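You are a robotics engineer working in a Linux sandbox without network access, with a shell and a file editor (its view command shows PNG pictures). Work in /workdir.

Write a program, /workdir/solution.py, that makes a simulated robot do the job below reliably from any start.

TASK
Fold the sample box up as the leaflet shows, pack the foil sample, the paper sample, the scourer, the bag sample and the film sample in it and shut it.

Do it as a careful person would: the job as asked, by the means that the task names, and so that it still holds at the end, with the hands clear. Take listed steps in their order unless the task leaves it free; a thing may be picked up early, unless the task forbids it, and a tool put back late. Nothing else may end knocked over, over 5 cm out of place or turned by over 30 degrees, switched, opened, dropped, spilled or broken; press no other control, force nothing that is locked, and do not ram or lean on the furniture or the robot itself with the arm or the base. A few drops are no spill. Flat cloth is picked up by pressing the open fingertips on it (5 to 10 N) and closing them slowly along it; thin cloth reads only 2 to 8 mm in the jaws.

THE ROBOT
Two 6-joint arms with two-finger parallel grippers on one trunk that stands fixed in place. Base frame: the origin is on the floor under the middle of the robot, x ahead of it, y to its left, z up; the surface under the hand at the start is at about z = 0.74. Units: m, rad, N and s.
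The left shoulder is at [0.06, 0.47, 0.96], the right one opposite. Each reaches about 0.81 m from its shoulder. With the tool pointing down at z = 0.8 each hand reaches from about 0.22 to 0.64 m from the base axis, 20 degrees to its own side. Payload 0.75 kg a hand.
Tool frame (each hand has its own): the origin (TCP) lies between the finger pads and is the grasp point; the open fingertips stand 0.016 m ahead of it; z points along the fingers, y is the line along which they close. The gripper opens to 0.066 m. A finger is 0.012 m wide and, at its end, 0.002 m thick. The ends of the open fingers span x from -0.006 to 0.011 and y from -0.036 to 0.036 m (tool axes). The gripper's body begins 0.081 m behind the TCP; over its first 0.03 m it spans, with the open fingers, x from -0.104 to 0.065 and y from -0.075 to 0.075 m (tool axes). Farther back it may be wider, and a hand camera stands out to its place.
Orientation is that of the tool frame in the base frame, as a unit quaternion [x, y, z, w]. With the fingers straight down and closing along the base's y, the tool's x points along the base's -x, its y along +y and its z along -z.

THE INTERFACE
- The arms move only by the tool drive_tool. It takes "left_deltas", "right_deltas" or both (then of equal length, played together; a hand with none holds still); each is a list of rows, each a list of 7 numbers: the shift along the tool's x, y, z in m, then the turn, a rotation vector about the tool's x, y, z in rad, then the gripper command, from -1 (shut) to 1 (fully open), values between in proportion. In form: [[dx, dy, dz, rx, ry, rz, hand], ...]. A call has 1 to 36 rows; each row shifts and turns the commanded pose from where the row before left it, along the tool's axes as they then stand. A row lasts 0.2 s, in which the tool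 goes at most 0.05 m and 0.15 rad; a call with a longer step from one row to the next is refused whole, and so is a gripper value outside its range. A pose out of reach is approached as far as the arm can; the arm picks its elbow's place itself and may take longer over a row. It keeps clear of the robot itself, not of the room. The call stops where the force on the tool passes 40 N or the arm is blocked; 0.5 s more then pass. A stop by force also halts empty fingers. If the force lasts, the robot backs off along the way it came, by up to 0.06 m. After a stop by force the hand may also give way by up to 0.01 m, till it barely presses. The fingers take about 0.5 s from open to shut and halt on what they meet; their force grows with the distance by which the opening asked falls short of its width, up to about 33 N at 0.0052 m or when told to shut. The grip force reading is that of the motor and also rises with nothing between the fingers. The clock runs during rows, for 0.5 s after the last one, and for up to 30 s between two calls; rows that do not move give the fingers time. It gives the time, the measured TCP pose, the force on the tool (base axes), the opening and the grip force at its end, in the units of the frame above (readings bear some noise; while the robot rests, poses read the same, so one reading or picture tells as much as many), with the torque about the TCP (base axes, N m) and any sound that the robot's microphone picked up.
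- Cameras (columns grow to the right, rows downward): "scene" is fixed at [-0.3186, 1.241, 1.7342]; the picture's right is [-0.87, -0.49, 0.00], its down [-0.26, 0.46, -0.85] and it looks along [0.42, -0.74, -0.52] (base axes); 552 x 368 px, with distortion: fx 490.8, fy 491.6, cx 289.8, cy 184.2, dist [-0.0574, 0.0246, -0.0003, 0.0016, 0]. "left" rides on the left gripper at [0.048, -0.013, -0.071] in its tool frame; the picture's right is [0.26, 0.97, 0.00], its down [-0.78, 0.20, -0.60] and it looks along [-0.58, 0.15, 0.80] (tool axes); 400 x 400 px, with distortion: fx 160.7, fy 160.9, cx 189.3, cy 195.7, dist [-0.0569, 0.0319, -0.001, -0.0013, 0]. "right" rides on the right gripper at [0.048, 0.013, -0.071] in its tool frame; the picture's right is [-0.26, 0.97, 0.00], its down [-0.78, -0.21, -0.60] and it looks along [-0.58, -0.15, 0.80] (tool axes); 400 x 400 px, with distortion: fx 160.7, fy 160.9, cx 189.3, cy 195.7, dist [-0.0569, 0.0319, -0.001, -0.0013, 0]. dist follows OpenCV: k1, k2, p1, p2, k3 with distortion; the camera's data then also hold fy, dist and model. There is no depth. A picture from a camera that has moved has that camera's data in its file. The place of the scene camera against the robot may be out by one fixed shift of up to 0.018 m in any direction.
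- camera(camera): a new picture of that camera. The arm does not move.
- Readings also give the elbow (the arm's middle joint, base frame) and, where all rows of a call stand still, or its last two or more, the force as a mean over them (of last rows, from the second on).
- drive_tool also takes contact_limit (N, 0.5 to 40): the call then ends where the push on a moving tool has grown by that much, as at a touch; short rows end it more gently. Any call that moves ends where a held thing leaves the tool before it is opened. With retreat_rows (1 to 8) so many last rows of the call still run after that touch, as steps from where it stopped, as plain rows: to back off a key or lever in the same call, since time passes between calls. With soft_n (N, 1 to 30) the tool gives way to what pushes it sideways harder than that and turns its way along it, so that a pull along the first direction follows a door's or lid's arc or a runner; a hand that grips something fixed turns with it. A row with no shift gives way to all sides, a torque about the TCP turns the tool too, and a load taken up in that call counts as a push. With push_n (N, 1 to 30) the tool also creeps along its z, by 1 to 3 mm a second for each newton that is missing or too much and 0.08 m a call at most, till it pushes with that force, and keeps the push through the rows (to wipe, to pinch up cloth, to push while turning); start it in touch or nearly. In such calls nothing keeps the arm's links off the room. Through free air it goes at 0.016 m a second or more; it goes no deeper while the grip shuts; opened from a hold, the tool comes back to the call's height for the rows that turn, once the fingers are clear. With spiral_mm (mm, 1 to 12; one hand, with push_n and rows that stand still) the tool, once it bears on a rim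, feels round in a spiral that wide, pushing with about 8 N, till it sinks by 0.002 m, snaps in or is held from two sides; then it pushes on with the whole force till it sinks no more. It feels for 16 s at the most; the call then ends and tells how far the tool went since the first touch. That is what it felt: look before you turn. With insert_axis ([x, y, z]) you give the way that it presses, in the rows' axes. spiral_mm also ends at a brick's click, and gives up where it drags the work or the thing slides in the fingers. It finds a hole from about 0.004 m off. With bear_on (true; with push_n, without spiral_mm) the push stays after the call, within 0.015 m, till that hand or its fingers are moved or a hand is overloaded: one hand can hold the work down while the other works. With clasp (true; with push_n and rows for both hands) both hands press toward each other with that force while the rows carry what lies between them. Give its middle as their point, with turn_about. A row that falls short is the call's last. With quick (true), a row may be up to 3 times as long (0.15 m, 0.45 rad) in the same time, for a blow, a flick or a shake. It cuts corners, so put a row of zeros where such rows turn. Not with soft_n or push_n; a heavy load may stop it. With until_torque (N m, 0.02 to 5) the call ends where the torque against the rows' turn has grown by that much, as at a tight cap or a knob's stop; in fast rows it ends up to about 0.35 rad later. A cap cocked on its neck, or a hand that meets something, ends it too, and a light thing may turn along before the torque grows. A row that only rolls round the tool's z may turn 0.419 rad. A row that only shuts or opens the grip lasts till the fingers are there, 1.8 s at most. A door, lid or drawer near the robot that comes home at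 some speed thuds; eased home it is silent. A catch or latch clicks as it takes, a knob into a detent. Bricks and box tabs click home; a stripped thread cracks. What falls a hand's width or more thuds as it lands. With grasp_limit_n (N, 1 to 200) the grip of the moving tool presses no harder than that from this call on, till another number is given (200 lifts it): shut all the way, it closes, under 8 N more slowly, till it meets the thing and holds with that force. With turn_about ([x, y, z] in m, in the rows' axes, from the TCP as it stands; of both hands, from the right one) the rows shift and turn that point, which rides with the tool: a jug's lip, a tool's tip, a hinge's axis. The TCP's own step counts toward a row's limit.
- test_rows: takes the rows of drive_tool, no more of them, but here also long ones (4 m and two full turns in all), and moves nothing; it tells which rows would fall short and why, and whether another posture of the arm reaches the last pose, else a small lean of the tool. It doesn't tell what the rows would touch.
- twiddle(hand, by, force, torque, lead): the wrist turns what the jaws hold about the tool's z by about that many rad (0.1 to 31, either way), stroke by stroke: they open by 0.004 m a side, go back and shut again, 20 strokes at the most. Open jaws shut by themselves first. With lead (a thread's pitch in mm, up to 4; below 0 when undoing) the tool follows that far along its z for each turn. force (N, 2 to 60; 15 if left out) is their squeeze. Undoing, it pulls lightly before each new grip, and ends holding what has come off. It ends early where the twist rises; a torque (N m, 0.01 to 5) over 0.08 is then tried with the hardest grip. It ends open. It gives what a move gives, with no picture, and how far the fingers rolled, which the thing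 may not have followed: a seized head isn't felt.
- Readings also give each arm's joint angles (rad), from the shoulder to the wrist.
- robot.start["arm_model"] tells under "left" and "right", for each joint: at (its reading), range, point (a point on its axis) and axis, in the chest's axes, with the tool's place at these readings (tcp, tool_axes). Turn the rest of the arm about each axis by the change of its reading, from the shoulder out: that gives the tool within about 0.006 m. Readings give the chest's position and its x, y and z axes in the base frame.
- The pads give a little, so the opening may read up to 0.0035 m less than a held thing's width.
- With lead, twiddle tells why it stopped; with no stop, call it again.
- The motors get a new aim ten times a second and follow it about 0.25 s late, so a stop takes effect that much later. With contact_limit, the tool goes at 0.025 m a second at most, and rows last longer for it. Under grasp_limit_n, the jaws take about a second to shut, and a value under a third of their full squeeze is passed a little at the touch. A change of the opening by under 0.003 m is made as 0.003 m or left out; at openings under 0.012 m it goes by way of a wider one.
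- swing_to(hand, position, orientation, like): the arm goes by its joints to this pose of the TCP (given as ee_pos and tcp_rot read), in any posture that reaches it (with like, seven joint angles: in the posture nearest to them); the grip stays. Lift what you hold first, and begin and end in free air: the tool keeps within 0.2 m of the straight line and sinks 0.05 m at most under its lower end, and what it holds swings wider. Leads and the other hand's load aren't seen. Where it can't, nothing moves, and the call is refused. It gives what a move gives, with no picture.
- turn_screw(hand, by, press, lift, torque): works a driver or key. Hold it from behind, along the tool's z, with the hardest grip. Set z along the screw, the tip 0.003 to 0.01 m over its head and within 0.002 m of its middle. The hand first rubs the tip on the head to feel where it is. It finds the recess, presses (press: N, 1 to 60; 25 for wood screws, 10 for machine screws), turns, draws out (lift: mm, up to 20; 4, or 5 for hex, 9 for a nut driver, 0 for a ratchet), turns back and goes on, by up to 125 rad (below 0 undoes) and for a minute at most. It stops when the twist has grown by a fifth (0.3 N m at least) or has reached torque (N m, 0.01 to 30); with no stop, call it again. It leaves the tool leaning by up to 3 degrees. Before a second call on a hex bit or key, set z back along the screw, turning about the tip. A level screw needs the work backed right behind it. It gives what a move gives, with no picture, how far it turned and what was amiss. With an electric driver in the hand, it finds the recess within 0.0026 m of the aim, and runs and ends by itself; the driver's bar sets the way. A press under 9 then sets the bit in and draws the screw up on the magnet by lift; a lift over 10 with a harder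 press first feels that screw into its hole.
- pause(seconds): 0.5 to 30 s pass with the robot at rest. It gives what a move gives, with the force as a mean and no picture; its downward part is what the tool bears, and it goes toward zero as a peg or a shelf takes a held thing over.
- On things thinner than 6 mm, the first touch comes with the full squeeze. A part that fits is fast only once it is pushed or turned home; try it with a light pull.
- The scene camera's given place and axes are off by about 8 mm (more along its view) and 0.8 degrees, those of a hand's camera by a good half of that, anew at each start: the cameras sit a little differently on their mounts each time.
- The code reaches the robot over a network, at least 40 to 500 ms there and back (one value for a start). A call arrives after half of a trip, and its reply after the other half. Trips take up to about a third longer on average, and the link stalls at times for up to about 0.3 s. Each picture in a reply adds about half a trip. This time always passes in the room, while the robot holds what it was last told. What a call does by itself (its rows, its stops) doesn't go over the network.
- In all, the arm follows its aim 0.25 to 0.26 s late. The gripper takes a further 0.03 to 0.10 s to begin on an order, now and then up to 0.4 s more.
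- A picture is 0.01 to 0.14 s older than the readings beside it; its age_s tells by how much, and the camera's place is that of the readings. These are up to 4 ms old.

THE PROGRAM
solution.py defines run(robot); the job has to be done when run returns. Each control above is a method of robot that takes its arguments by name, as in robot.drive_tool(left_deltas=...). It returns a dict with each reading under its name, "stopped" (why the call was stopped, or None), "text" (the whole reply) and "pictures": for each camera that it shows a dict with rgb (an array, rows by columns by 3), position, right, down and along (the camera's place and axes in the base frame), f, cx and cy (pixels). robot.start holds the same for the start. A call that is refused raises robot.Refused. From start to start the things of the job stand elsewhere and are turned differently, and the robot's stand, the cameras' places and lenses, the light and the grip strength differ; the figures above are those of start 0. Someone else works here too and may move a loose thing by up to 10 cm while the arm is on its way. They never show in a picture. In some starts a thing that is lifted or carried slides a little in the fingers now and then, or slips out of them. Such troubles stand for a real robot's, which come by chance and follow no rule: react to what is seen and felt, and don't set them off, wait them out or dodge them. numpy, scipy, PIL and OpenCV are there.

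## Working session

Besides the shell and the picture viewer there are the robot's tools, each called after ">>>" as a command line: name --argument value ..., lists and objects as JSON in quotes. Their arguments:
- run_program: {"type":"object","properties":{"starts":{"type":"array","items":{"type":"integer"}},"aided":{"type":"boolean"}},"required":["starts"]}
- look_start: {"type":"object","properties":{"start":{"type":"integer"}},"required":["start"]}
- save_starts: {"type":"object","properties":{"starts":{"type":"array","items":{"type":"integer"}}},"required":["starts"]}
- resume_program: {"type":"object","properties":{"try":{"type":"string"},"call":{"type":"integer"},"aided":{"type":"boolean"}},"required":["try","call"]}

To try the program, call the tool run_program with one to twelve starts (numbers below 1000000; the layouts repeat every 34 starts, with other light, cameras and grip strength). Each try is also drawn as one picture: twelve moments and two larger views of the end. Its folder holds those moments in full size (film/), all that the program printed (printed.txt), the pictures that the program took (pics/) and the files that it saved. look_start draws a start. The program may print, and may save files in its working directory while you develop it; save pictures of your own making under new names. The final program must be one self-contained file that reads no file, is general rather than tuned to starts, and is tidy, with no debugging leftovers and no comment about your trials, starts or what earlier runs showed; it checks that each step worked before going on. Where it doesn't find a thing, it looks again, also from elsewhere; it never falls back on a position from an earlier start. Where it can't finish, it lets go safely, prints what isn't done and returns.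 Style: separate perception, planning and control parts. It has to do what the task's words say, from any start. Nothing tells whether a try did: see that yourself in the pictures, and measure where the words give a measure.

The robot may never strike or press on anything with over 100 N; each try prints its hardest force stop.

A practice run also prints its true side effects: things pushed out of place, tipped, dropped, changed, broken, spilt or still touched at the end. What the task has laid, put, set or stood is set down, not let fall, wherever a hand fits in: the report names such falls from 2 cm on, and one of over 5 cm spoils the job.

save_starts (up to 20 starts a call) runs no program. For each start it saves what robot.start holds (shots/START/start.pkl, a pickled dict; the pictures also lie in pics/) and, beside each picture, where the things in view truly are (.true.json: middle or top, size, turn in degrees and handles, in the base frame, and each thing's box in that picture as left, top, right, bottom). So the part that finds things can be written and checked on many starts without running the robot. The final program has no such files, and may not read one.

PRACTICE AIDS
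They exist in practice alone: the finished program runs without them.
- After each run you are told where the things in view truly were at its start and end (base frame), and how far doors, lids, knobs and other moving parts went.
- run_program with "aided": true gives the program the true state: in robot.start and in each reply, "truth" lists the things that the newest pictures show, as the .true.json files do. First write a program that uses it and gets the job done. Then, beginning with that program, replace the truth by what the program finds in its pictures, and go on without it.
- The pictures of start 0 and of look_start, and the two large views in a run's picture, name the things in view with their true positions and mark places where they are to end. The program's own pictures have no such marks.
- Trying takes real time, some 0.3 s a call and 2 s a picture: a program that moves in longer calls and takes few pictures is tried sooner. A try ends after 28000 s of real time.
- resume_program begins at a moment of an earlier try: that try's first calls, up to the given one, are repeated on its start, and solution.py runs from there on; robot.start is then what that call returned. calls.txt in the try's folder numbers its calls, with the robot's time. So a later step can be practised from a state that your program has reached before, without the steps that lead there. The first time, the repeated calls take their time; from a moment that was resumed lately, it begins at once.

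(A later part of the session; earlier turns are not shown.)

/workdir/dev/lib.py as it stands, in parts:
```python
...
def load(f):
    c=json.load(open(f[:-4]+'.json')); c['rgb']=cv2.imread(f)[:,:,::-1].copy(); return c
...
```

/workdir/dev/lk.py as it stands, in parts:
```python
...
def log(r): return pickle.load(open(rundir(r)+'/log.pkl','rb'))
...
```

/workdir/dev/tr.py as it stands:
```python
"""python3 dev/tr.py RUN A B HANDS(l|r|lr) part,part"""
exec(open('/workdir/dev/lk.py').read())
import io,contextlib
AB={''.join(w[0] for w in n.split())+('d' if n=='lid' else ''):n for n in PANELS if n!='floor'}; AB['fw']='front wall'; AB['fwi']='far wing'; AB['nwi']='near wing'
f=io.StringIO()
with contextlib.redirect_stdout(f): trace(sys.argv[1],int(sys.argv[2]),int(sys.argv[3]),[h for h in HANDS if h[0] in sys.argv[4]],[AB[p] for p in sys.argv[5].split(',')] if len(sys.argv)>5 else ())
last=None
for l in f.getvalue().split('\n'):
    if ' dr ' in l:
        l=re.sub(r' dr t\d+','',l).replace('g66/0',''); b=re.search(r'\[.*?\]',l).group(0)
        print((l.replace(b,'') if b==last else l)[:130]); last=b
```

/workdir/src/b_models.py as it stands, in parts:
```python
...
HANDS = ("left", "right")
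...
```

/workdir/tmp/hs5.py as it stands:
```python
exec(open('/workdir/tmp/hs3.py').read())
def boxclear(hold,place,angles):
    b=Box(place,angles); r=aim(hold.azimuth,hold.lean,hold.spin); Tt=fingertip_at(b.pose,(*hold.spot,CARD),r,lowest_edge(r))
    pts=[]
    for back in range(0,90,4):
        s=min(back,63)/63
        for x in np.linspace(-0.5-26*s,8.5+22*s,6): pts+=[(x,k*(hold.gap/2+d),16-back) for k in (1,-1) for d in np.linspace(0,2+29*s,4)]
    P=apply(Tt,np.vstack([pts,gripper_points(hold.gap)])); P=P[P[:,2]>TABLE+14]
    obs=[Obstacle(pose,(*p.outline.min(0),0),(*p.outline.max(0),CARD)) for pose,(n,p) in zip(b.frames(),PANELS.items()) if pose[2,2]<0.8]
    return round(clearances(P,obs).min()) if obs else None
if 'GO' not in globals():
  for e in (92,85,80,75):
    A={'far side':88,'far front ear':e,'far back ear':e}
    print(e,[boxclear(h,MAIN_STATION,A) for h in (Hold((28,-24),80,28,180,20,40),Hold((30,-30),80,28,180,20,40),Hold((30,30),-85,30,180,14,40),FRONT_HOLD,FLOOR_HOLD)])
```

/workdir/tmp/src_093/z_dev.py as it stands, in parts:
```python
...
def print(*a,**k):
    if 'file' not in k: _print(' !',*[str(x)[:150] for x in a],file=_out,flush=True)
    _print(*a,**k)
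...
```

```bash
cd /workdir; cat src/d_planning.py; cat tmp/hs6.py; for r in 34:264:272 37:270:277 47:306:313 55:260:267; do IFS=: read s a b <<< "$r"; echo == $s; python3 dev/tr.py 094_start$s $a $b lr ns,nfe; done
```

```text
# ======================================================================================================
# Planning
# ======================================================================================================

OPEN = 66.0                 # widest opening of the jaws
TIP = 16.0                  # the fingertips stand this far ahead of the tool's origin
TIP_EDGES = (-0.5, 8.5)     # their extent along the tool's x
TIP_MIDDLE = 4.0


def aim(azimuth, lean, spin=0):
    """Tool orientation with the fingers leaning from straight down toward an azimuth, spun about themselves."""
    return rot("z", azimuth) @ rot("y", -lean) @ DOWN @ rot("z", spin)


def fingertip_at(base, point, rotation, x=TIP_MIDDLE, y=0.0):
    """Tool pose that puts the spot (x, y) of the fingertips' plane on a point; both given in the frame `base`."""
    return base @ frame(rotation, point) @ shift(-x, -y, -TIP)


def lowest_edge(rotation):
    """Where along the tool's x the fingertip comes lowest."""
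    slope = rotation[2, 0]
    return TIP_MIDDLE if abs(slope) < 0.02 else TIP_EDGES[int(slope < 0)]


def straddle(base, outward, point, tilt, gap, flip, finger, lean=0):
    """Tool pose with the jaws open along the direction `outward` of the frame `base`.

    The tip of the inner (-1) or outer (1) finger lies at `point` = (outward, sideways, up). `tilt` raises
    the outer finger, `lean` turns the tool about the jaws' line, and `flip` picks one of the two spins.
    """
    rotation = rot("y", -tilt) @ rot("x", lean) @ np.array([[0, flip, 0], [flip, 0, 0], [0, 0, -1.0]])
    return fingertip_at(base @ frame(rot("z", outward)), point, rotation, lowest_edge(rotation), finger * flip * (gap + 1) / 2)


@lru_cache(maxsize=None)
def gripper_points(gap):
    """Points on the gripper's surface, in the tool frame."""
    points = []
    for back in (0, 6, 13, 22, 33, 47, 63, 85):
        spread = min(back, 63) / 63
        for x in np.linspace(-0.5 - 26 * spread, 8.5 + 22 * spread, 3):
            points += [(x, side * (gap / 2 + depth), TIP - back) for side in (1, -1) for depth in (0, 2 + 29 * spread)]
    points += itertools.product((-22, 22), np.linspace(-75, 75, 7), (-77, -100))
    points += itertools.product((45, 65), (-22, 0, 22), (-66, -100))
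    points += itertools.product((-60, -88, -115), (-28, 0, 28), (-95, -138))
    points += [(*(38 * polar(angle)), z) for angle in range(0, 360, 45) for z in (-130, -165, -200, -230)]
    return np.array(points, float)


def view_pose(target, rotation, height):
    """Tool pose whose camera, free of the fingers, looks along them at a target `height` ahead of the tool."""
    return frame(rotation, np.array(target) - rotation @ [40, 0, height])


Obstacle = namedtuple("Obstacle", "pose low high")
Grip = namedtuple("Grip", "cost take held")
Carry = namedtuple("Carry", "cost grip target")

FURNITURE = [Obstacle(np.eye(4), (-500, -1000, 0), (1500, 1000, TABLE)),          # the table
             Obstacle(np.eye(4), (-500, -1000, 0), (175, 1000, 865)),             # the robot's platform
             Obstacle(np.eye(4), (0, 380, 0), (150, 560, 1020)),                  # its shoulders
             Obstacle(np.eye(4), (0, -560, 0), (150, -380, 1020))]
LEAFLET = Obstacle(np.eye(4), (610, -170, 0), (900, 110, TABLE + 200))            # the zone behind the work area
REACH = 582.0               # farthest that a wrist goes from its shoulder
GRIP_DEPTH = 17.0           # how far the fingertips reach down a sample's sides


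def box_obstacles(box):
    """The box's panels; the outer walls are thickened outward so that no point slips through them."""
    thin = ("floor", "wall top", "inner wall")
    return [Obstacle(pose, (*panel.outline.min(0), 0 if name in thin or "ear" in name else -20), (*panel.outline.max(0), CARD))
            for pose, (name, panel) in zip(box.frames(), PANELS.items())]


def wall_obstacle(line):
    return Obstacle(on_table(*line), (-1000, -500, 0), (1000, 5, 2000))


def sample_obstacle(kind, pose):
    """A lying sample, less the little by which a finger's sloping back may nudge it aside."""
    return Obstacle(pose, (0, 3, 0) - kind.size / 2, kind.size / 2 - (0, 3, 0))


def clearances(points, obstacles):
    """Each point's distance from the nearest obstacle; below zero inside one."""
    least = np.full(len(points), np.inf)
    for pose, low, high in obstacles:
        local = apply(inverse(pose), points)
        beyond = np.maximum(low - local, local - high)
        least = np.minimum(least, np.linalg.norm(np.maximum(beyond, 0), axis=1) + np.minimum(beyond.max(1), 0))
    return least


def gripper_fits(pose, gap, obstacles):
    points = gripper_points(gap)
    return (clearances(apply(pose, points), obstacles) > np.where(points[:, 2] > -50, 0.5, 10)).all()


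def kept_clear(arm, pose):
    """The pose, drawn toward the middle of the arm's work area as far as it takes to pass its barriers."""
    points, inward = gripper_points(OPEN), np.array([380, 0.6 * arm.shoulder[1], pose[2, 3]]) - pose[:3, 3]
    for part in np.linspace(0, 1, 25):
        drawn = shift(*part * inward) @ pose
        if clearances(apply(drawn, points), arm.barriers).min() > 12:
            break
    return drawn


def above(arm, pose, height):
    """The pose raised, and drawn toward the shoulder as far as the arm's reach asks."""
    raised = shift(z=height) @ pose
    inward = (arm.shoulder - raised[:3, 3]) * [1, 1, 0]
    excess = max(0.0, arm.stretch(raised) - max(arm.stretch(pose), 560))
    return shift(*inward / np.linalg.norm(inward) * 1.1 * excess) @ raised


def strain(arm, pose):
    """How awkward a pose is for an arm: 0 where it is easy, infinite where it is out of reach."""
    stretch = arm.stretch(pose)
    if stretch > REACH:
        return np.inf
    postures = [arm.joints_for(pose), arm.joints_for(above(arm, pose, 140))]
    if any(q is None or q[4] < 0.3 or arm.room(q) < 0.12 for q in postures):
        return np.inf
    return max(0.0, stretch - 535) / 12 + 8 * max(0.0, 0.55 - min(q[4] for q in postures))


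def grips(kind, rough):
    """Ways to take a sample across its width, as tool poses in its frame: when taking and once it is held.

    Rough grips come askew or off the middle, so that the sample turns into line as the jaws shut.
    """
    slants = itertools.product((0, -10, 10, -18, 18), (0, -15, 15, -28, 28), (0, -25, 25)) if rough else [(0, 0, 0)]
    for (tilt, skew, offset), spin, lean in itertools.product(slants, (0, 180), range(-48, 49, 6 + 6 * rough)):
        if abs(offset) < kind.length / 4:
            square = aim(0, lean, spin)
            point = (offset + 5 * sin(lean), 0, kind.height / 2 - GRIP_DEPTH - (kind.height - 22))
            held = fingertip_at(np.eye(4), point, square, lowest_edge(square))
            take = shift(z=25 * abs(sin(tilt)) - bool(tilt)) @ frame(rot("z", skew) @ rot("x", tilt)) @ held
            yield Grip(abs(lean) / 15 + abs(tilt) / 4 + abs(skew) / 8 + abs(offset) / 12, take, held)


def opening_for(kind):
    """The jaws' opening for coming down over a sample."""
    return min(OPEN, kind.width + 30)


def plan_carry(arm, kind, source, targets, obstacles, rough=False):
    """The easiest way to take a sample at one pose and set it down at one of several; None if there is none."""
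    takes = sorted(((grip.cost + strain(arm, source @ grip.take), grip) for grip in grips(kind, rough)), key=lambda t: t[0])
    best = Carry(np.inf, None, None)
    for cost, grip in takes:
        if cost >= best.cost:
            break
        if not gripper_fits(source @ grip.take, opening_for(kind), obstacles):
            continue
        for target in targets:
            put = target @ grip.held
            total = cost + strain(arm, put)
            if total < best.cost and gripper_fits(put, kind.width + 3, obstacles):
                best = Carry(total, grip, target)
    return best if best.grip else None


def footprint(kind, place, margin=0):
    """Points on the table under a lying sample, and as far around it as `margin`."""
    grid = np.mgrid[-0.5:0.51:0.125, -0.5:0.51:0.25, 0:1].reshape(3, -1).T
    return apply(on_table(*place), grid * (kind.size + 2 * margin))


def keep_out(route):
    """Where no sample may lie while the flat blank goes along a route of places and is worked on at its stops."""
    passes = [(first + (last - first) * part, 12) for first, last in zip(route, route[1:]) for part in np.linspace(0, 1, 6)]
    return [Obstacle(pose, np.array(low) - margin, np.array(high) + margin)
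            for place, margin in passes + [(stop, 36) for stop in route[1:]] for pose, low, high in box_obstacles(Box(place))]


def parking_places(arm, kind, now, others, barred, is_bare, count=8):
    """Free places within easy reach where a sample may wait: the handiest first, and cramped ones last."""
    def cost(place):
        reach = np.linalg.norm(place[:2] - arm.shoulder[:2])
        return np.linalg.norm(place[:2] - now[:2]) + 3 * max(0, reach - 440) + abs(wrap(place[2] - now[2], 180))

    def suits(place, room):
        under, hands = footprint(kind, place), (kind.pose(place) @ grip.take for grip in grips(kind, False) if grip.cost < 1.3)
        return (under[:, 0].min() > 270 and is_bare(footprint(kind, place, 12)) and clearances(under, others).min() > room
                and clearances(under, barred).min() > 6
                and any(strain(arm, hand) < 3 and gripper_fits(hand, opening_for(kind), FURNITURE + arm.barriers) for hand in hands))

    grid = itertools.product(range(300, 581, 20), -arm.sign * np.arange(300, 621, 15), range(0, 180, 30))
    places = sorted(np.array(list(grid), float), key=cost)
    free = (place for room in (40, 28, 16) for place in places if suits(place, room))
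    return [place + [0, 0, turn] for place in itertools.islice(free, count) for turn in (0, 180)]


GO=1
exec(open('/workdir/tmp/hs5.py').read())
def search(hand,fns,place,angles,xs,ys,azs,leans,spins,gap,top=5,pref=None):
    PR=[paths(hand,f,place,{**angles,**a}) for f,a in fns]; P=np.vstack([p for p,r in PR]); r=np.concatenate([r for p,r in PR])
    L=Linkage('left' if hand=='right' else 'right'); out=[]
    for x,y,az,lean,spin in itertools.product(xs,ys,azs,leans,spins):
        h=Hold((x,y),az,lean,spin,20,gap); R=aim(az,lean,spin); Tt=fingertip_at(Box(place).pose,(x,y,CARD),R,lowest_edge(R)); q=L.joints_for(Tt); q2=L.joints_for(shift(z=107)@Tt)
        if q is None or q2 is None or L.stretch(Tt)>548 or q[4]<.3 or min(L.room(q),L.room(q2))<.17: continue
        bc=boxclear(h,place,angles); bc=99 if bc is None else bc
        if bc<7: continue
        Q,t=spheres(L,q,gap); ap=(cdist(P,Q)-r[:,None]-t).min()
        out.append((min(ap,32)+min(bc,13),h[:4],round(ap),bc,round(L.stretch(Tt))))
    for o in sorted(out)[::-1][:top]: print('  ',*o[1:])
FARA={'far side':90,'far front ear':94,'far back ear':94}
print('front')
search('left',[(lambda a,b:overfold(a,a,b,'near side',-50,-1,163,10),{'near side':17}),(lambda a,b:twist_ear(a,b,'near front ear'),{'near side':86,'near front ear':-35}),(lambda a,b:nip_ear(a,b,'near front ear',-1,10),{'near side':86})],MAIN_STATION,FARA,(0,12,24,50,65),(-55,-40,-25,-10),(65,80,95,110),(20,28,36),(0,90,180,-90),4)
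print('back')
search('right',[(lambda a,b:twist_ear(a,b,'near back ear'),{'near side':86,'near back ear':-35}),(lambda a,b:nip_ear(a,b,'near back ear',1,-5),{'near side':86})],MAIN_STATION,{**FARA,'near side':88,'near front ear':94},(0,12,24,50,65),(55,40,25,10),(-65,-80,-95,-110),(20,28,36),(0,90,180,-90),4)
== 34
264 [421 28 -3.1]  l(-64 91 40)g2/33 F(2 -7 -3) r(17 -53 5)g3/0 F(1 0 26) 92 83 
265   l(-61 95 40)g30/0 F(4 -9 -1) r(17 -53 5)g3/1 F(0 -1 25) 84 76 
266   l(-55 95 85)g30/0 F(-2 1 -9) r(17 -53 5)g3/0 F(2 1 26) 84 76 
268   l(-90 122 65)g46/0 F(1 -2 5) r(17 -53 5)g3/0 F(1 -0 25) 84 76 
269   l(-89 121 40)g46/0 F(2 -2 5) r(17 -53 5)g3/0 F(1 0 24) 84 76 
270 [421 24 -0.1]  l(-79 96 35)g39/0 F(7 -9 -1) r(16 -52 6)g3/1 F(2 1 1) 88 92 stopped in row 6 (right hand): the force on the too
271   l(-78 97 34)g53/0 F(-4 5 -5) r(16 -52 6)g3/0 F(0 2 0) 86 92 
272   l(-77 94 145)g53/0 F(-0 0 -9) r(16 -52 6)g3/0 F(1 0 1) 84 76 
== 37
270 [432 20 -7.5]  l(-71 93 40)g30/0 F(3 -3 1) r(16 -50 5)g5/0 F(1 2 25) 89 76 
271   l(-64 96 84)g30/0 F(-2 2 -9) r(16 -50 5)g5/0 F(1 2 24) 89 76 
273   l(-89 121 65)g46/0 F(4 -4 6) r(16 -50 6)g5/0 F(0 3 25) 89 76 
274   l(-93 121 40)g46/0 F(3 -4 6) r(16 -50 6)g5/0 F(0 3 24) 89 76 
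275 [434 15 -5.5]  l(-90 91 35)g40/3 F(-15 29 8) r(15 -50 5)g5/0 F(3 -2 26) 92 99 
276 [442 -1 -0.5]  l(-103 93 34)g10/8 F(3 -6 2) r(12 -43 6)g5/0 F(-0 -2 -1) 92 120 stopped in row 5 (right hand): the force on the
277   l(-100 90 39)g24/0 F(9 -10 -8) r(11 -43 6)g5/0 F(1 -1 -0) 89 109 
== 47
306 [435 24 -6.0]  l(-65 95 39)g30/0 F(2 -4 -3) r(15 -53 5)g4/0 F(1 2 24) 90 75 
307   l(-57 96 84)g30/0 F(-1 1 -8) r(15 -53 5)g4/0 F(0 1 26) 90 75 
309   l(-86 122 65)g46/0 F(2 -3 6) r(16 -53 6)g4/0 F(1 2 24) 90 75 
310   l(-88 122 39)g46/0 F(2 -1 5) r(16 -53 6)g4/0 F(0 2 24) 90 75 
311 [438 18 -4.0]  l(-85 92 39)g45/17 F(-12 28 13) r(16 -52 6)g4/0 F(1 -3 27) 92 97 
312 [447 8 -1.9]  l(-92 91 43)g30/0 F(8 -12 -4) r(9 -47 6)g4/0 F(-1 -1 1) 92 101 stopped in row 3 (right hand): the force on the t
313 [460 3 -5.0]  l(-107 94 50)g44/0 F(10 -14 -6) r(-2 -42 6)g4/0 F(-2 -2 1) 90 92 
== 55
260 [416 28 -2.4]  l(-66 92 41)g30/0 F(5 -4 1) r(16 -51 6)g4/0 F(2 2 24) 85 76 
261   l(-56 96 84)g30/0 F(-1 2 -9) r(16 -51 6)g4/0 F(2 2 25) 85 76 
263   l(-88 123 65)g46/0 F(2 -3 6) r(16 -51 6)g4/0 F(1 1 24) 85 76 
264   l(-89 122 40)g46/0 F(2 -2 6) r(16 -51 6)g4/0 F(2 1 24) 85 76 
265 [419 20 0.6]  l(-86 92 39)g40/2 F(-14 30 11) r(15 -50 6)g4/0 F(4 -3 24) 92 98 
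266 [424 12 2.6]  l(-96 93 38)g23/1 F(5 -6 1) r(13 -46 6)g4/0 F(-1 -3 2) 90 101 stopped in row 3 (left hand): the force on the too
267   l(-93 93 42)g37/0 F(8 -9 -8) r(13 -46 7)g4/0 F(1 -1 0) 87 100 
```

```bash
cd /workdir; for r in 094_start44:229:238 094_start34:247:256 094_start55:242:251 094_start40:241:247 094_start40:265:270 094_start47:264:270 094_start47:288:297; do IFS=: read s a b <<< "$r"; echo == $s; python3 dev/tr.py $s $a $b lr ns,nfe,nbe | cut -c1-112; done; ls runs | tail -22 | tr '\n' ' '
```

```text
== 094_start44
230 [419 28 -3.2]  l(-139 45 29) F(1 -4 6) r(15 -51 6)g4/0 F(11 8 20) 17 0 0 
231 [419 27 -3.2]  l(-139 48 6) F(1 -2 5) r(15 -50 6)g4/0 F(10 8 20) 17 0 0 
232   l(-110 46 31) F(-18 15 5) r(15 -50 5)g4/0 F(12 9 19) 48 0 0 
233 [419 27 -4.2]  l(-45 46 34) F(-20 14 5) r(16 -50 5)g4/0 F(12 10 18) 136 -2 -2 
234 [420 26 -4.2]  l(-40 45 29) F(-23 20 22) r(16 -51 5)g4/0 F(11 7 22) 146 -23 -23 
235   l(-35 46 20) F(-20 18 20) r(16 -51 5)g4/0 F(11 8 21) 160 -73 -73 
236   l(-92 45 96) F(0 1 -10) r(14 -51 5)g4/0 F(9 7 20) 83 -36 -36 
== 094_start34
248 [428 28 -4.1]  l(-139 46 29) F(3 -2 5) r(14 -51 5)g3/0 F(5 5 20) 16 0 0 
249   l(-137 46 5) F(2 -3 6) r(14 -51 5)g3/1 F(4 4 20) 16 0 0 
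250   l(-105 43 31) F(-16 13 5) r(15 -52 5)g3/1 F(4 5 21) 54 0 0 
251   l(-45 45 34)g66/2 F(-19 16 7) r(14 -52 5)g3/0 F(5 4 21) 137 -3 -3 
252 [429 27 -5.1]  l(-40 44 28)g66/1 F(-24 18 21) r(15 -52 5)g3/0 F(5 4 23) 146 -24 -24 
253 [429 26 -5.1]  l(-36 45 21)g66/1 F(-6 1 19) r(15 -51 5)g3/0 F(5 3 24) 159 -68 -68 
254   l(-91 45 96) F(-0 2 -9) r(14 -51 5)g3/1 F(4 2 23) 84 -35 -35 
== 094_start55
243 [421 29 -3.4]  l(-140 46 29) F(2 -3 6) r(14 -51 6)g4/0 F(9 8 20) 16 0 0 
244   l(-136 49 6) F(2 -4 7) r(13 -51 6)g4/0 F(8 8 20) 16 0 0 
245 [421 28 -3.4]  l(-105 46 32) F(-17 15 5) r(14 -51 6)g4/0 F(8 7 21) 55 0 0 
246 [421 28 -4.4]  l(-46 46 33) F(-20 18 8) r(15 -51 6)g4/0 F(7 6 22) 138 -4 -4 
247 [423 27 -4.4]  l(-41 46 29) F(-23 21 22) r(14 -51 6)g4/0 F(7 5 22) 147 -25 -25 
248   l(-37 45 21) F(-19 18 20) r(14 -51 6)g4/0 F(6 6 22) 160 -72 -72 
249 [423 26 -4.4]  l(-93 47 98) F(0 1 -9) r(14 -50 6)g4/0 F(6 5 22) 85 -36 -36 
== 094_start40
241 [424 26 -3.9]  l(-139 48 29) F(3 -2 5) r(12 -49 6)g5/0 F(3 5 20) 16 0 0 
242   l(-141 48 4) F(1 -3 5) r(12 -49 6)g5/0 F(5 4 20) 16 0 0 
243 [424 25 -3.9]  l(-108 45 31)g66/1 F(-17 15 6) r(13 -49 5)g5/0 F(4 5 20) 55 0 0 
244 [425 25 -4.9]  l(-49 46 33)g66/1 F(-21 17 8) r(13 -50 5)g5/0 F(5 4 21) 139 -6 -6 
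245 [428 22 -4.9]  l(-43 47 29) F(7 -8 3) r(12 -49 6)g5/0 F(1 -1 3) 147 -31 -31 stopped in row 3 (left hand): th
246   l(-43 46 30) F(-7 6 2) r(12 -49 5)g5/0 F(-3 -4 2) 147 -28 -28 
247 [439 19 -7.9]  l(-56 45 144) F(-2 1 -8) r(4 -47 6)g5/0 F(-3 -2 1) 80 -12 -12 
== 094_start40
265 [439 19 -7.9]  l(-140 46 48) F(3 -3 5) r(14 -51 6)g3/0 F(13 11 20) 80 -12 -12 
266   l(-137 46 34) F(0 -1 5) r(14 -51 6)g3/0 F(12 10 20) 80 -12 -12 
267 [439 18 -7.9]  l(-84 47 33) F(-12 13 3) r(13 -50 5)g3/0 F(10 9 20) 85 -12 -12 
268   l(-47 45 33) F(-18 17 5) r(14 -50 6)g3/0 F(11 9 20) 140 -14 -14 
269 [440 17 -8.9]  l(-42 43 29) F(4 -4 3) r(14 -50 5)g3/0 F(-5 -4 4) 148 -34 -34 stopped in row 3 (left hand): t
270 [441 16 -8.9]  l(-42 44 31) F(-7 9 3) r(14 -50 6)g3/0 F(-3 -3 2) 147 -32 -32 
== 094_start47
264 [426 28 -4.0]  l(-138 43 29) F(2 -3 5) r(15 -51 6)g5/0 F(5 5 20) 17 0 0 
265   l(-140 46 6) F(2 -3 5) r(15 -51 6)g5/0 F(5 6 20) 17 0 0 
266   l(-108 44 31) F(-17 14 5) r(15 -51 6)g5/0 F(5 5 21) 53 0 0 
267   l(-48 45 33) F(-20 16 6) r(14 -52 6)g5/0 F(4 4 22) 137 -3 -3 
268 [429 26 -4.0]  l(-43 44 29) F(5 -5 4) r(14 -52 5)g5/1 F(-1 -2 3) 145 -24 -24 stopped in row 3 (left hand): t
269 [430 26 -4.0]  l(-44 44 29) F(-4 4 0) r(13 -52 7)g5/1 F(1 -2 2) 144 -23 -23 
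270 [441 23 -7.0]  l(-56 42 145) F(-2 2 -8) r(5 -49 7)g5/0 F(4 2 0) 79 -8 -8 
== 094_start47
288 [441 23 -7.0]  l(-137 46 49) F(3 -3 5) r(13 -52 5)g4/0 F(4 6 21) 79 -8 -8 
289   l(-139 48 33) F(3 -3 5) r(13 -52 5)g4/0 F(3 4 22) 79 -8 -8 
290   l(-85 47 32) F(-11 12 2) r(13 -52 5)g4/0 F(4 4 22) 79 -8 -8 
291   l(-47 46 33) F(-17 16 5) r(13 -52 5)g4/0 F(4 5 21) 139 -10 -10 
292 [442 22 -8.0]  l(-43 44 28) F(-23 22 21) r(14 -52 5)g4/0 F(4 2 22) 148 -28 -28 
293   l(-38 44 21) F(-20 19 17) r(14 -52 5)g4/0 F(4 4 22) 160 -70 -70 
294   l(-38 44 20) F(-1 -2 16) r(14 -52 5)g4/0 F(4 3 22) 161 -78 -78 
295   l(-92 46 98) F(-1 2 -10) r(14 -52 6)g4/0 F(4 2 24) 90 -38 -38 
088_start8 089_start39 089_start43 089_start48 090_start34 090_start36 090_start39 090_start42 090_start43 091_start39 092_start39 093_start34 093_start37 093_start40 093_start44 093_start47 094_start34 094_start37 094_start40 094_start44 094_start47 094_start55 
```

```bash
cd /workdir; cat > dev/fmax.py <<'E'
"""python3 dev/fmax.py RUNPREFIX [limit]: calls that end with a high force, by step"""
exec(open('/workdir/dev/lk.py').read())
lim=float(sys.argv[2]) if len(sys.argv)>2 else 32
rows={}
for d in sorted(glob.glob('/workdir/runs/%s*'%sys.argv[1])):
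    steps=[(int(m[2]),int(m[1])) for m in re.finditer(r'^(\d+) #(\d+) t',open(d+'/out.txt').read(),re.M)]
    for n,c,k,rep,T in pickle.load(open(d+'/log.pkl','rb')):
        if 'time' not in rep or c=='camera': continue
        first,step=max(s for s in steps if s[0]<n)
        for h in HANDS:
            F=np.array(rep[h+'_ft_force'])
            if np.linalg.norm(F)>lim: rows.setdefault((step,h[0]),[]).append('%s#%d:%.0f'%(d.split('start')[-1],n,np.linalg.norm(F)))
for k in sorted(rows): print(k,*rows[k])
E
python3 dev/fmax.py 094 31; python3 dev/tr.py 094_start44 125 140 lr fs,ffe,fbe | cut -c1-112
```

```text
(4, 'l') 37#111:32 37#112:31 37#115:34 37#116:31 37#118:33 40#113:32 40#117:34 40#118:32 40#120:33 44#113:31 44#117:34 44#118:32 44#120:32 47#134:33 47#138:33 47#139:32 55#119:33 55#120:32 55#122:32
(5, 'r') 34#163:33 37#171:34 37#172:32 44#172:32 47#194:33 47#198:32 55#175:37 55#178:34
(7, 'l') 34#252:36 37#257:38 37#258:32 44#218:33 44#234:38 44#235:33 47#292:38 47#293:33 55#247:38 55#248:32
(8, 'l') 37#275:34 47#311:33 55#265:35
(9, 'l') 34#336:32 37#341:31 37#342:38 44#297:33 47#388:33 55#331:31 55#332:37
(10, 'l') 55#372:32
(10, 'r') 34#387:31 55#383:35 55#384:35
(12, 'r') 55#432:31 55#435:33
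(13, 'r') 44#475:33 55#510:34
125 [333 25 2.8]  l(141 61 89) F(-20 18 -0) r(7 -357 215) F(4 2 -2) 17 0 0 
132   l(40 304 214) F(9 -4 -3) r(-31 -42 8)g52/0 F(1 0 5) 17 0 0 
133   l(40 304 214) F(8 -4 -2) r(-32 -42 5)g52/0 F(4 1 20) 17 0 0 
135   l(138 51 29) F(4 -3 5) r(-32 -43 4)g52/0 F(6 4 20) 17 0 0 
136   l(138 52 5) F(-10 7 6) r(-32 -43 4)g52/0 F(5 4 21) 17 0 0 
137 [332 25 2.8]  l(106 54 36)g66/1 F(22 -13 -8) r(-32 -43 4)g52/0 F(4 3 20) 57 0 0 
138 [332 25 3.8]  l(49 51 37) F(17 -11 -5) r(-33 -42 4)g52/0 F(2 2 22) 134 -0 -0 
139   l(48 50 32)g66/1 F(8 2 18) r(-33 -42 4)g52/0 F(3 1 20) 140 -9 -9 
140 [332 25 2.8]  l(43 51 28)g66/1 F(9 4 23) r(-32 -43 4)g52/0 F(3 1 21) 146 -23 -23 
```

```bash
cd /workdir; python3 dev/tr.py 094_start44 140 144 lr fs,ffe,fbe | cut -c1-112; python3 dev/tr.py 094_start55 168 184 lr fs,fbe | cut -c1-112;  python3 dev/tr.py 094_start37 333 350 lr iw,fw | cut -c1-112; python3 dev/tr.py 094_start55 322 336 l iw,fw | cut -c1-112; grep -A12 "^9 #" runs/094_start37/out.txt | cut -c1-200
```

```text
140 [332 25 2.8]  l(43 51 28)g66/1 F(9 4 23) r(-32 -43 4)g52/0 F(3 1 21) 146 -23 -23 
141   l(42 50 26)g66/1 F(6 7 23) r(-32 -43 4)g52/0 F(2 1 21) 151 -41 -41 
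142 [332 25 3.8]  l(39 50 19)g66/2 F(6 8 18) r(-33 -42 4)g52/0 F(2 1 23) 160 -76 -76 
143 [331 25 3.8]  l(92 49 97) F(-3 1 -10) r(-32 -42 5)g52/0 F(2 0 21) 88 -36 -36 
168 [330 29 0.6]  l(-30 131 196)g35/0 F(10 -10 -1) r(-31 -41 5)g51/0 F(-9 -13 8) 89 -34 
169 [331 30 0.6]  l(-31 131 195)g35/0 F(10 -9 -1) r(-32 -42 103)g51/0 F(-1 -2 -10) 89 -34 
172   l(-30 39 6)g50/0 F(-5 7 8) r(25 -360 215)g51/0 F(12 6 -1) 89 -34 
173   l(-29 39 6)g50/0 F(2 -2 9) r(24 -360 214)g51/0 F(11 6 -0) 89 -34 
175   l(-29 39 6)g50/0 F(0 -2 9) r(132 -120 61)g39/0 F(-24 -28 1) 89 -34 
176   l(-29 39 6)g50/0 F(2 -2 10) r(131 -122 40)g39/0 F(5 8 5) 89 -34 
177 [334 31 1.6]  l(-31 40 6)g49/0 F(2 -2 9) r(122 -125 38)g4/33 F(-7 -5 7) 84 -12 
178 [334 30 0.6]  l(-31 41 5)g50/0 F(1 -1 11) r(86 -51 39)g2/33 F(22 24 -5) 90 146 
179   l(-31 41 5)g50/0 F(1 -2 11) r(69 -92 40)g2/33 F(-20 -23 1) 90 81 
180   l(-31 41 5)g50/0 F(0 -2 10) r(69 -93 40)g30/0 F(-19 -21 1) 90 76 
181   l(-31 41 5)g50/0 F(0 -2 11) r(67 -95 85)g30/0 F(2 1 -7) 90 76 
183   l(-31 41 5)g50/0 F(-0 -2 10) r(94 -120 62)g46/0 F(5 6 5) 90 76 
184   l(-31 41 5)g50/0 F(1 -1 10) r(95 -119 41)g46/0 F(4 4 6) 90 76 
334 [448 -15 2.5]  l(-1 180 24)g58/0 F(4 -4 5) r(-103 -311 214)g35/0 F(10 5 -1) -0 -0 
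335   l(-2 180 11)g58/0 F(4 -3 5) r(-103 -312 215)g35/0 F(8 4 -0) -0 -0 
336   l(-2 181 2)g58/0 F(-12 8 7) r(-103 -312 215)g35/0 F(9 2 -1) -0 -0 
337   l(-3 177 2)g58/0 F(-15 12 5) r(-103 -312 215)g35/0 F(7 3 -1) -0 -0 
338 [448 -20 2.5]  l(-2 177 2)g58/0 F(-14 12 5) r(-103 -307 215)g35/0 F(7 4 -2) -0 0 
339   l(-2 177 0)g58/0 F(-7 9 18) r(-103 -307 215)g35/0 F(7 3 -1) -0 0 
340   l(-2 178 1)g56/4 F(-8 11 18) r(-103 -307 215)g35/0 F(6 3 -0) 0 -0 
341   l(-2 177 9)g56/8 F(-13 18 22) r(-103 -307 215)g35/0 F(5 2 -2) 11 -0 
342   l(-2 173 16)g55/6 F(-19 24 23) r(-103 -307 215)g35/0 F(5 2 -2) 22 -0 
343 [448 -23 2.5]  l(-2 176 19)g65/0 F(12 -14 9) r(-104 -304 215)g35/0 F(4 2 -2) 4 -0 
344   l(-13 183 135) F(-3 4 -9) r(-104 -304 215)g35/0 F(5 2 -1) 4 -0 
323 [424 10 2.6]  l(-0 180 24)g58/0 F(2 -3 6) -0 0 
324   l(-0 180 11)g58/0 F(2 -1 6) -0 0 
325   l(-0 180 3)g58/0 F(2 -2 10) -0 0 
326 [424 9 2.6]  l(-0 176 3)g58/0 F(-13 11 5) -0 -0 
327 [424 5 2.6]  l(1 177 3)g58/1 F(-12 11 5) -0 0 
328   l(0 176 2)g58/0 F(-7 9 18) -0 0 
329   l(1 178 2)g53/4 F(-8 12 19) 0 -0 
330   l(1 177 10)g53/8 F(-11 16 19) 12 -0 
331   l(1 174 17)g52/6 F(-12 20 21) 24 -0 
332 [424 4 2.6]  l(1 169 23)g52/8 F(-16 24 23) 40 -0 
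333 [425 3 2.6]  l(-1 172 48) F(19 -22 -9) 16 -0 
334   l(0 179 89) F(15 -13 -3) 16 -0 
9 #329 t634 raise the front wall
 ! Backing off: the left hand cannot reach [444. 142. 775.]
FAILED the right hand cannot reach [392.  64. 993.]
end #351 t672 fw=-0 wt=0 iw=4 bw=0 ld=0 f=0 fs=89 ffe=97 fbe=93 fw=0 ns=89 nfe=92 nbe=97 nw=0
```

```bash
cd /workdir; ls runs/094_start34 | grep -v state_; cat > tmp/jump.py <<'E'
exec(open('/workdir/dev/lk.py').read())
for d in sorted(glob.glob('/workdir/runs/0[6-9]*')):
    try: G=pickle.load(open(d+'/log.pkl','rb'))
    except Exception as e: continue
    last={}; out=[]
    for row in G:
        if len(row)!=5: break
        n,c,k,rep,T=row
        for name,t in T.items():
            if not (name.endswith('sample') or name in('scourer','sample box') or 'leaf' in name) or 'centre' not in t: continue
            p=np.array(t['centre'])*1000
            if name in last and np.linalg.norm(p-last[name])>14 and 'left_ee_pos' in rep:
                near=min(np.linalg.norm(np.array(rep[h+'_ee_pos'])*1000-q) for h in HANDS for q in (p,last[name]))
                if name!='sample box' and abs(p[2]-last[name][2])<3 and p[2]<760 and near>60 or name=='sample box' and np.linalg.norm(p-last[name])>25: out.append('%s#%d %s d%.0f near%.0f'%(name[:8],n,c[:2],np.linalg.norm(p-last[name]),near))
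            last[name]=p
    if out: print(d.split('/')[-1],out[:6])
E
python3 tmp/jump.py | cut -c1-220
```

```text
calls.txt
film
film.png
log.pkl
looks.pkl
out.txt
pics
printed.txt
solution.pyTraceback (most recent call last):
  File "/workdir/tmp/jump.py", line 9, in <module>
    for name,t in T.items():
                  ^^^^^^^
AttributeError: 'int' object has no attribute 'items'
```

```bash
cd /workdir; sed -i 's/if len(row)!=5: break/if len(row)!=5 or not isinstance(row[4],dict): break/' tmp/jump.py; python3 tmp/jump.py | cut -c1-250; cat runs/094_start34/printed.txt | head; grep -il "someone\|moved by" runs/*/printed.txt runs/*/calls.txt | head
```

```text
088_start8 ['sample b#62 dr d86 near60', 'sample b#156 dr d62 near37']
089_start39 ['sample b#106 dr d71 near48']
089_start43 ['sample b#184 dr d44 near96']
089_start48 ['sample b#106 dr d48 near60']
090_start34 ['sample b#83 dr d76 near54', 'sample b#216 dr d85 near36']
090_start36 ['sample b#106 dr d71 near39', 'sample b#215 dr d75 near38']
090_start39 ['sample b#106 dr d75 near48', 'sample b#203 dr d80 near43']
090_start42 ['sample b#62 dr d91 near56', 'sample b#147 dr d67 near42']
090_start43 ['sample b#127 dr d53 near91', 'sample b#250 dr d76 near42']
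093_start34 ['foil sam#58 dr d38 near160', 'sample b#68 dr d63 near166', 'sample b#191 dr d88 near169']
093_start37 ['sample b#104 dr d84 near171', 'sample b#201 dr d86 near170']
093_start40 ['sample b#106 dr d87 near166', 'sample b#202 dr d71 near166']
093_start44 ['sample b#106 dr d92 near167', 'sample b#203 dr d80 near171', 'sample b#393 dr d85 near107', 'sample b#395 sw d126 near117', 'sample b#397 sw d44 near119', 'sample b#399 dr d25 near121']
093_start47 ['sample b#127 dr d64 near163', 'sample b#222 dr d84 near166', 'sample b#391 dr d82 near107', 'sample b#393 sw d112 near116', 'sample b#395 sw d47 near112', 'sample b#399 sw d87 near234']
094_start34 ['sample b#83 dr d64 near166', 'sample b#192 dr d81 near167', 'sample b#562 dr d28 near96']
094_start37 ['sample b#104 dr d86 near170', 'sample b#200 dr d83 near171']
094_start40 ['sample b#106 dr d86 near166', 'sample b#201 dr d73 near165']
094_start44 ['sample b#106 dr d92 near166', 'sample b#201 dr d79 near170', 'sample b#494 dr d32 near99']
094_start47 ['sample b#127 dr d61 near164', 'sample b#223 dr d83 near165']
094_start55 ['sample b#107 dr d56 near122', 'sample b#204 dr d76 near172', 'sample b#402 dr d36 near100', 'sample b#529 dr d28 near101']
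Backing off: stopped in row 6 (right hand): the force on the tool passed its limit at 40 N (the readings are from after the stop); the commanded pose is now the measured one
```

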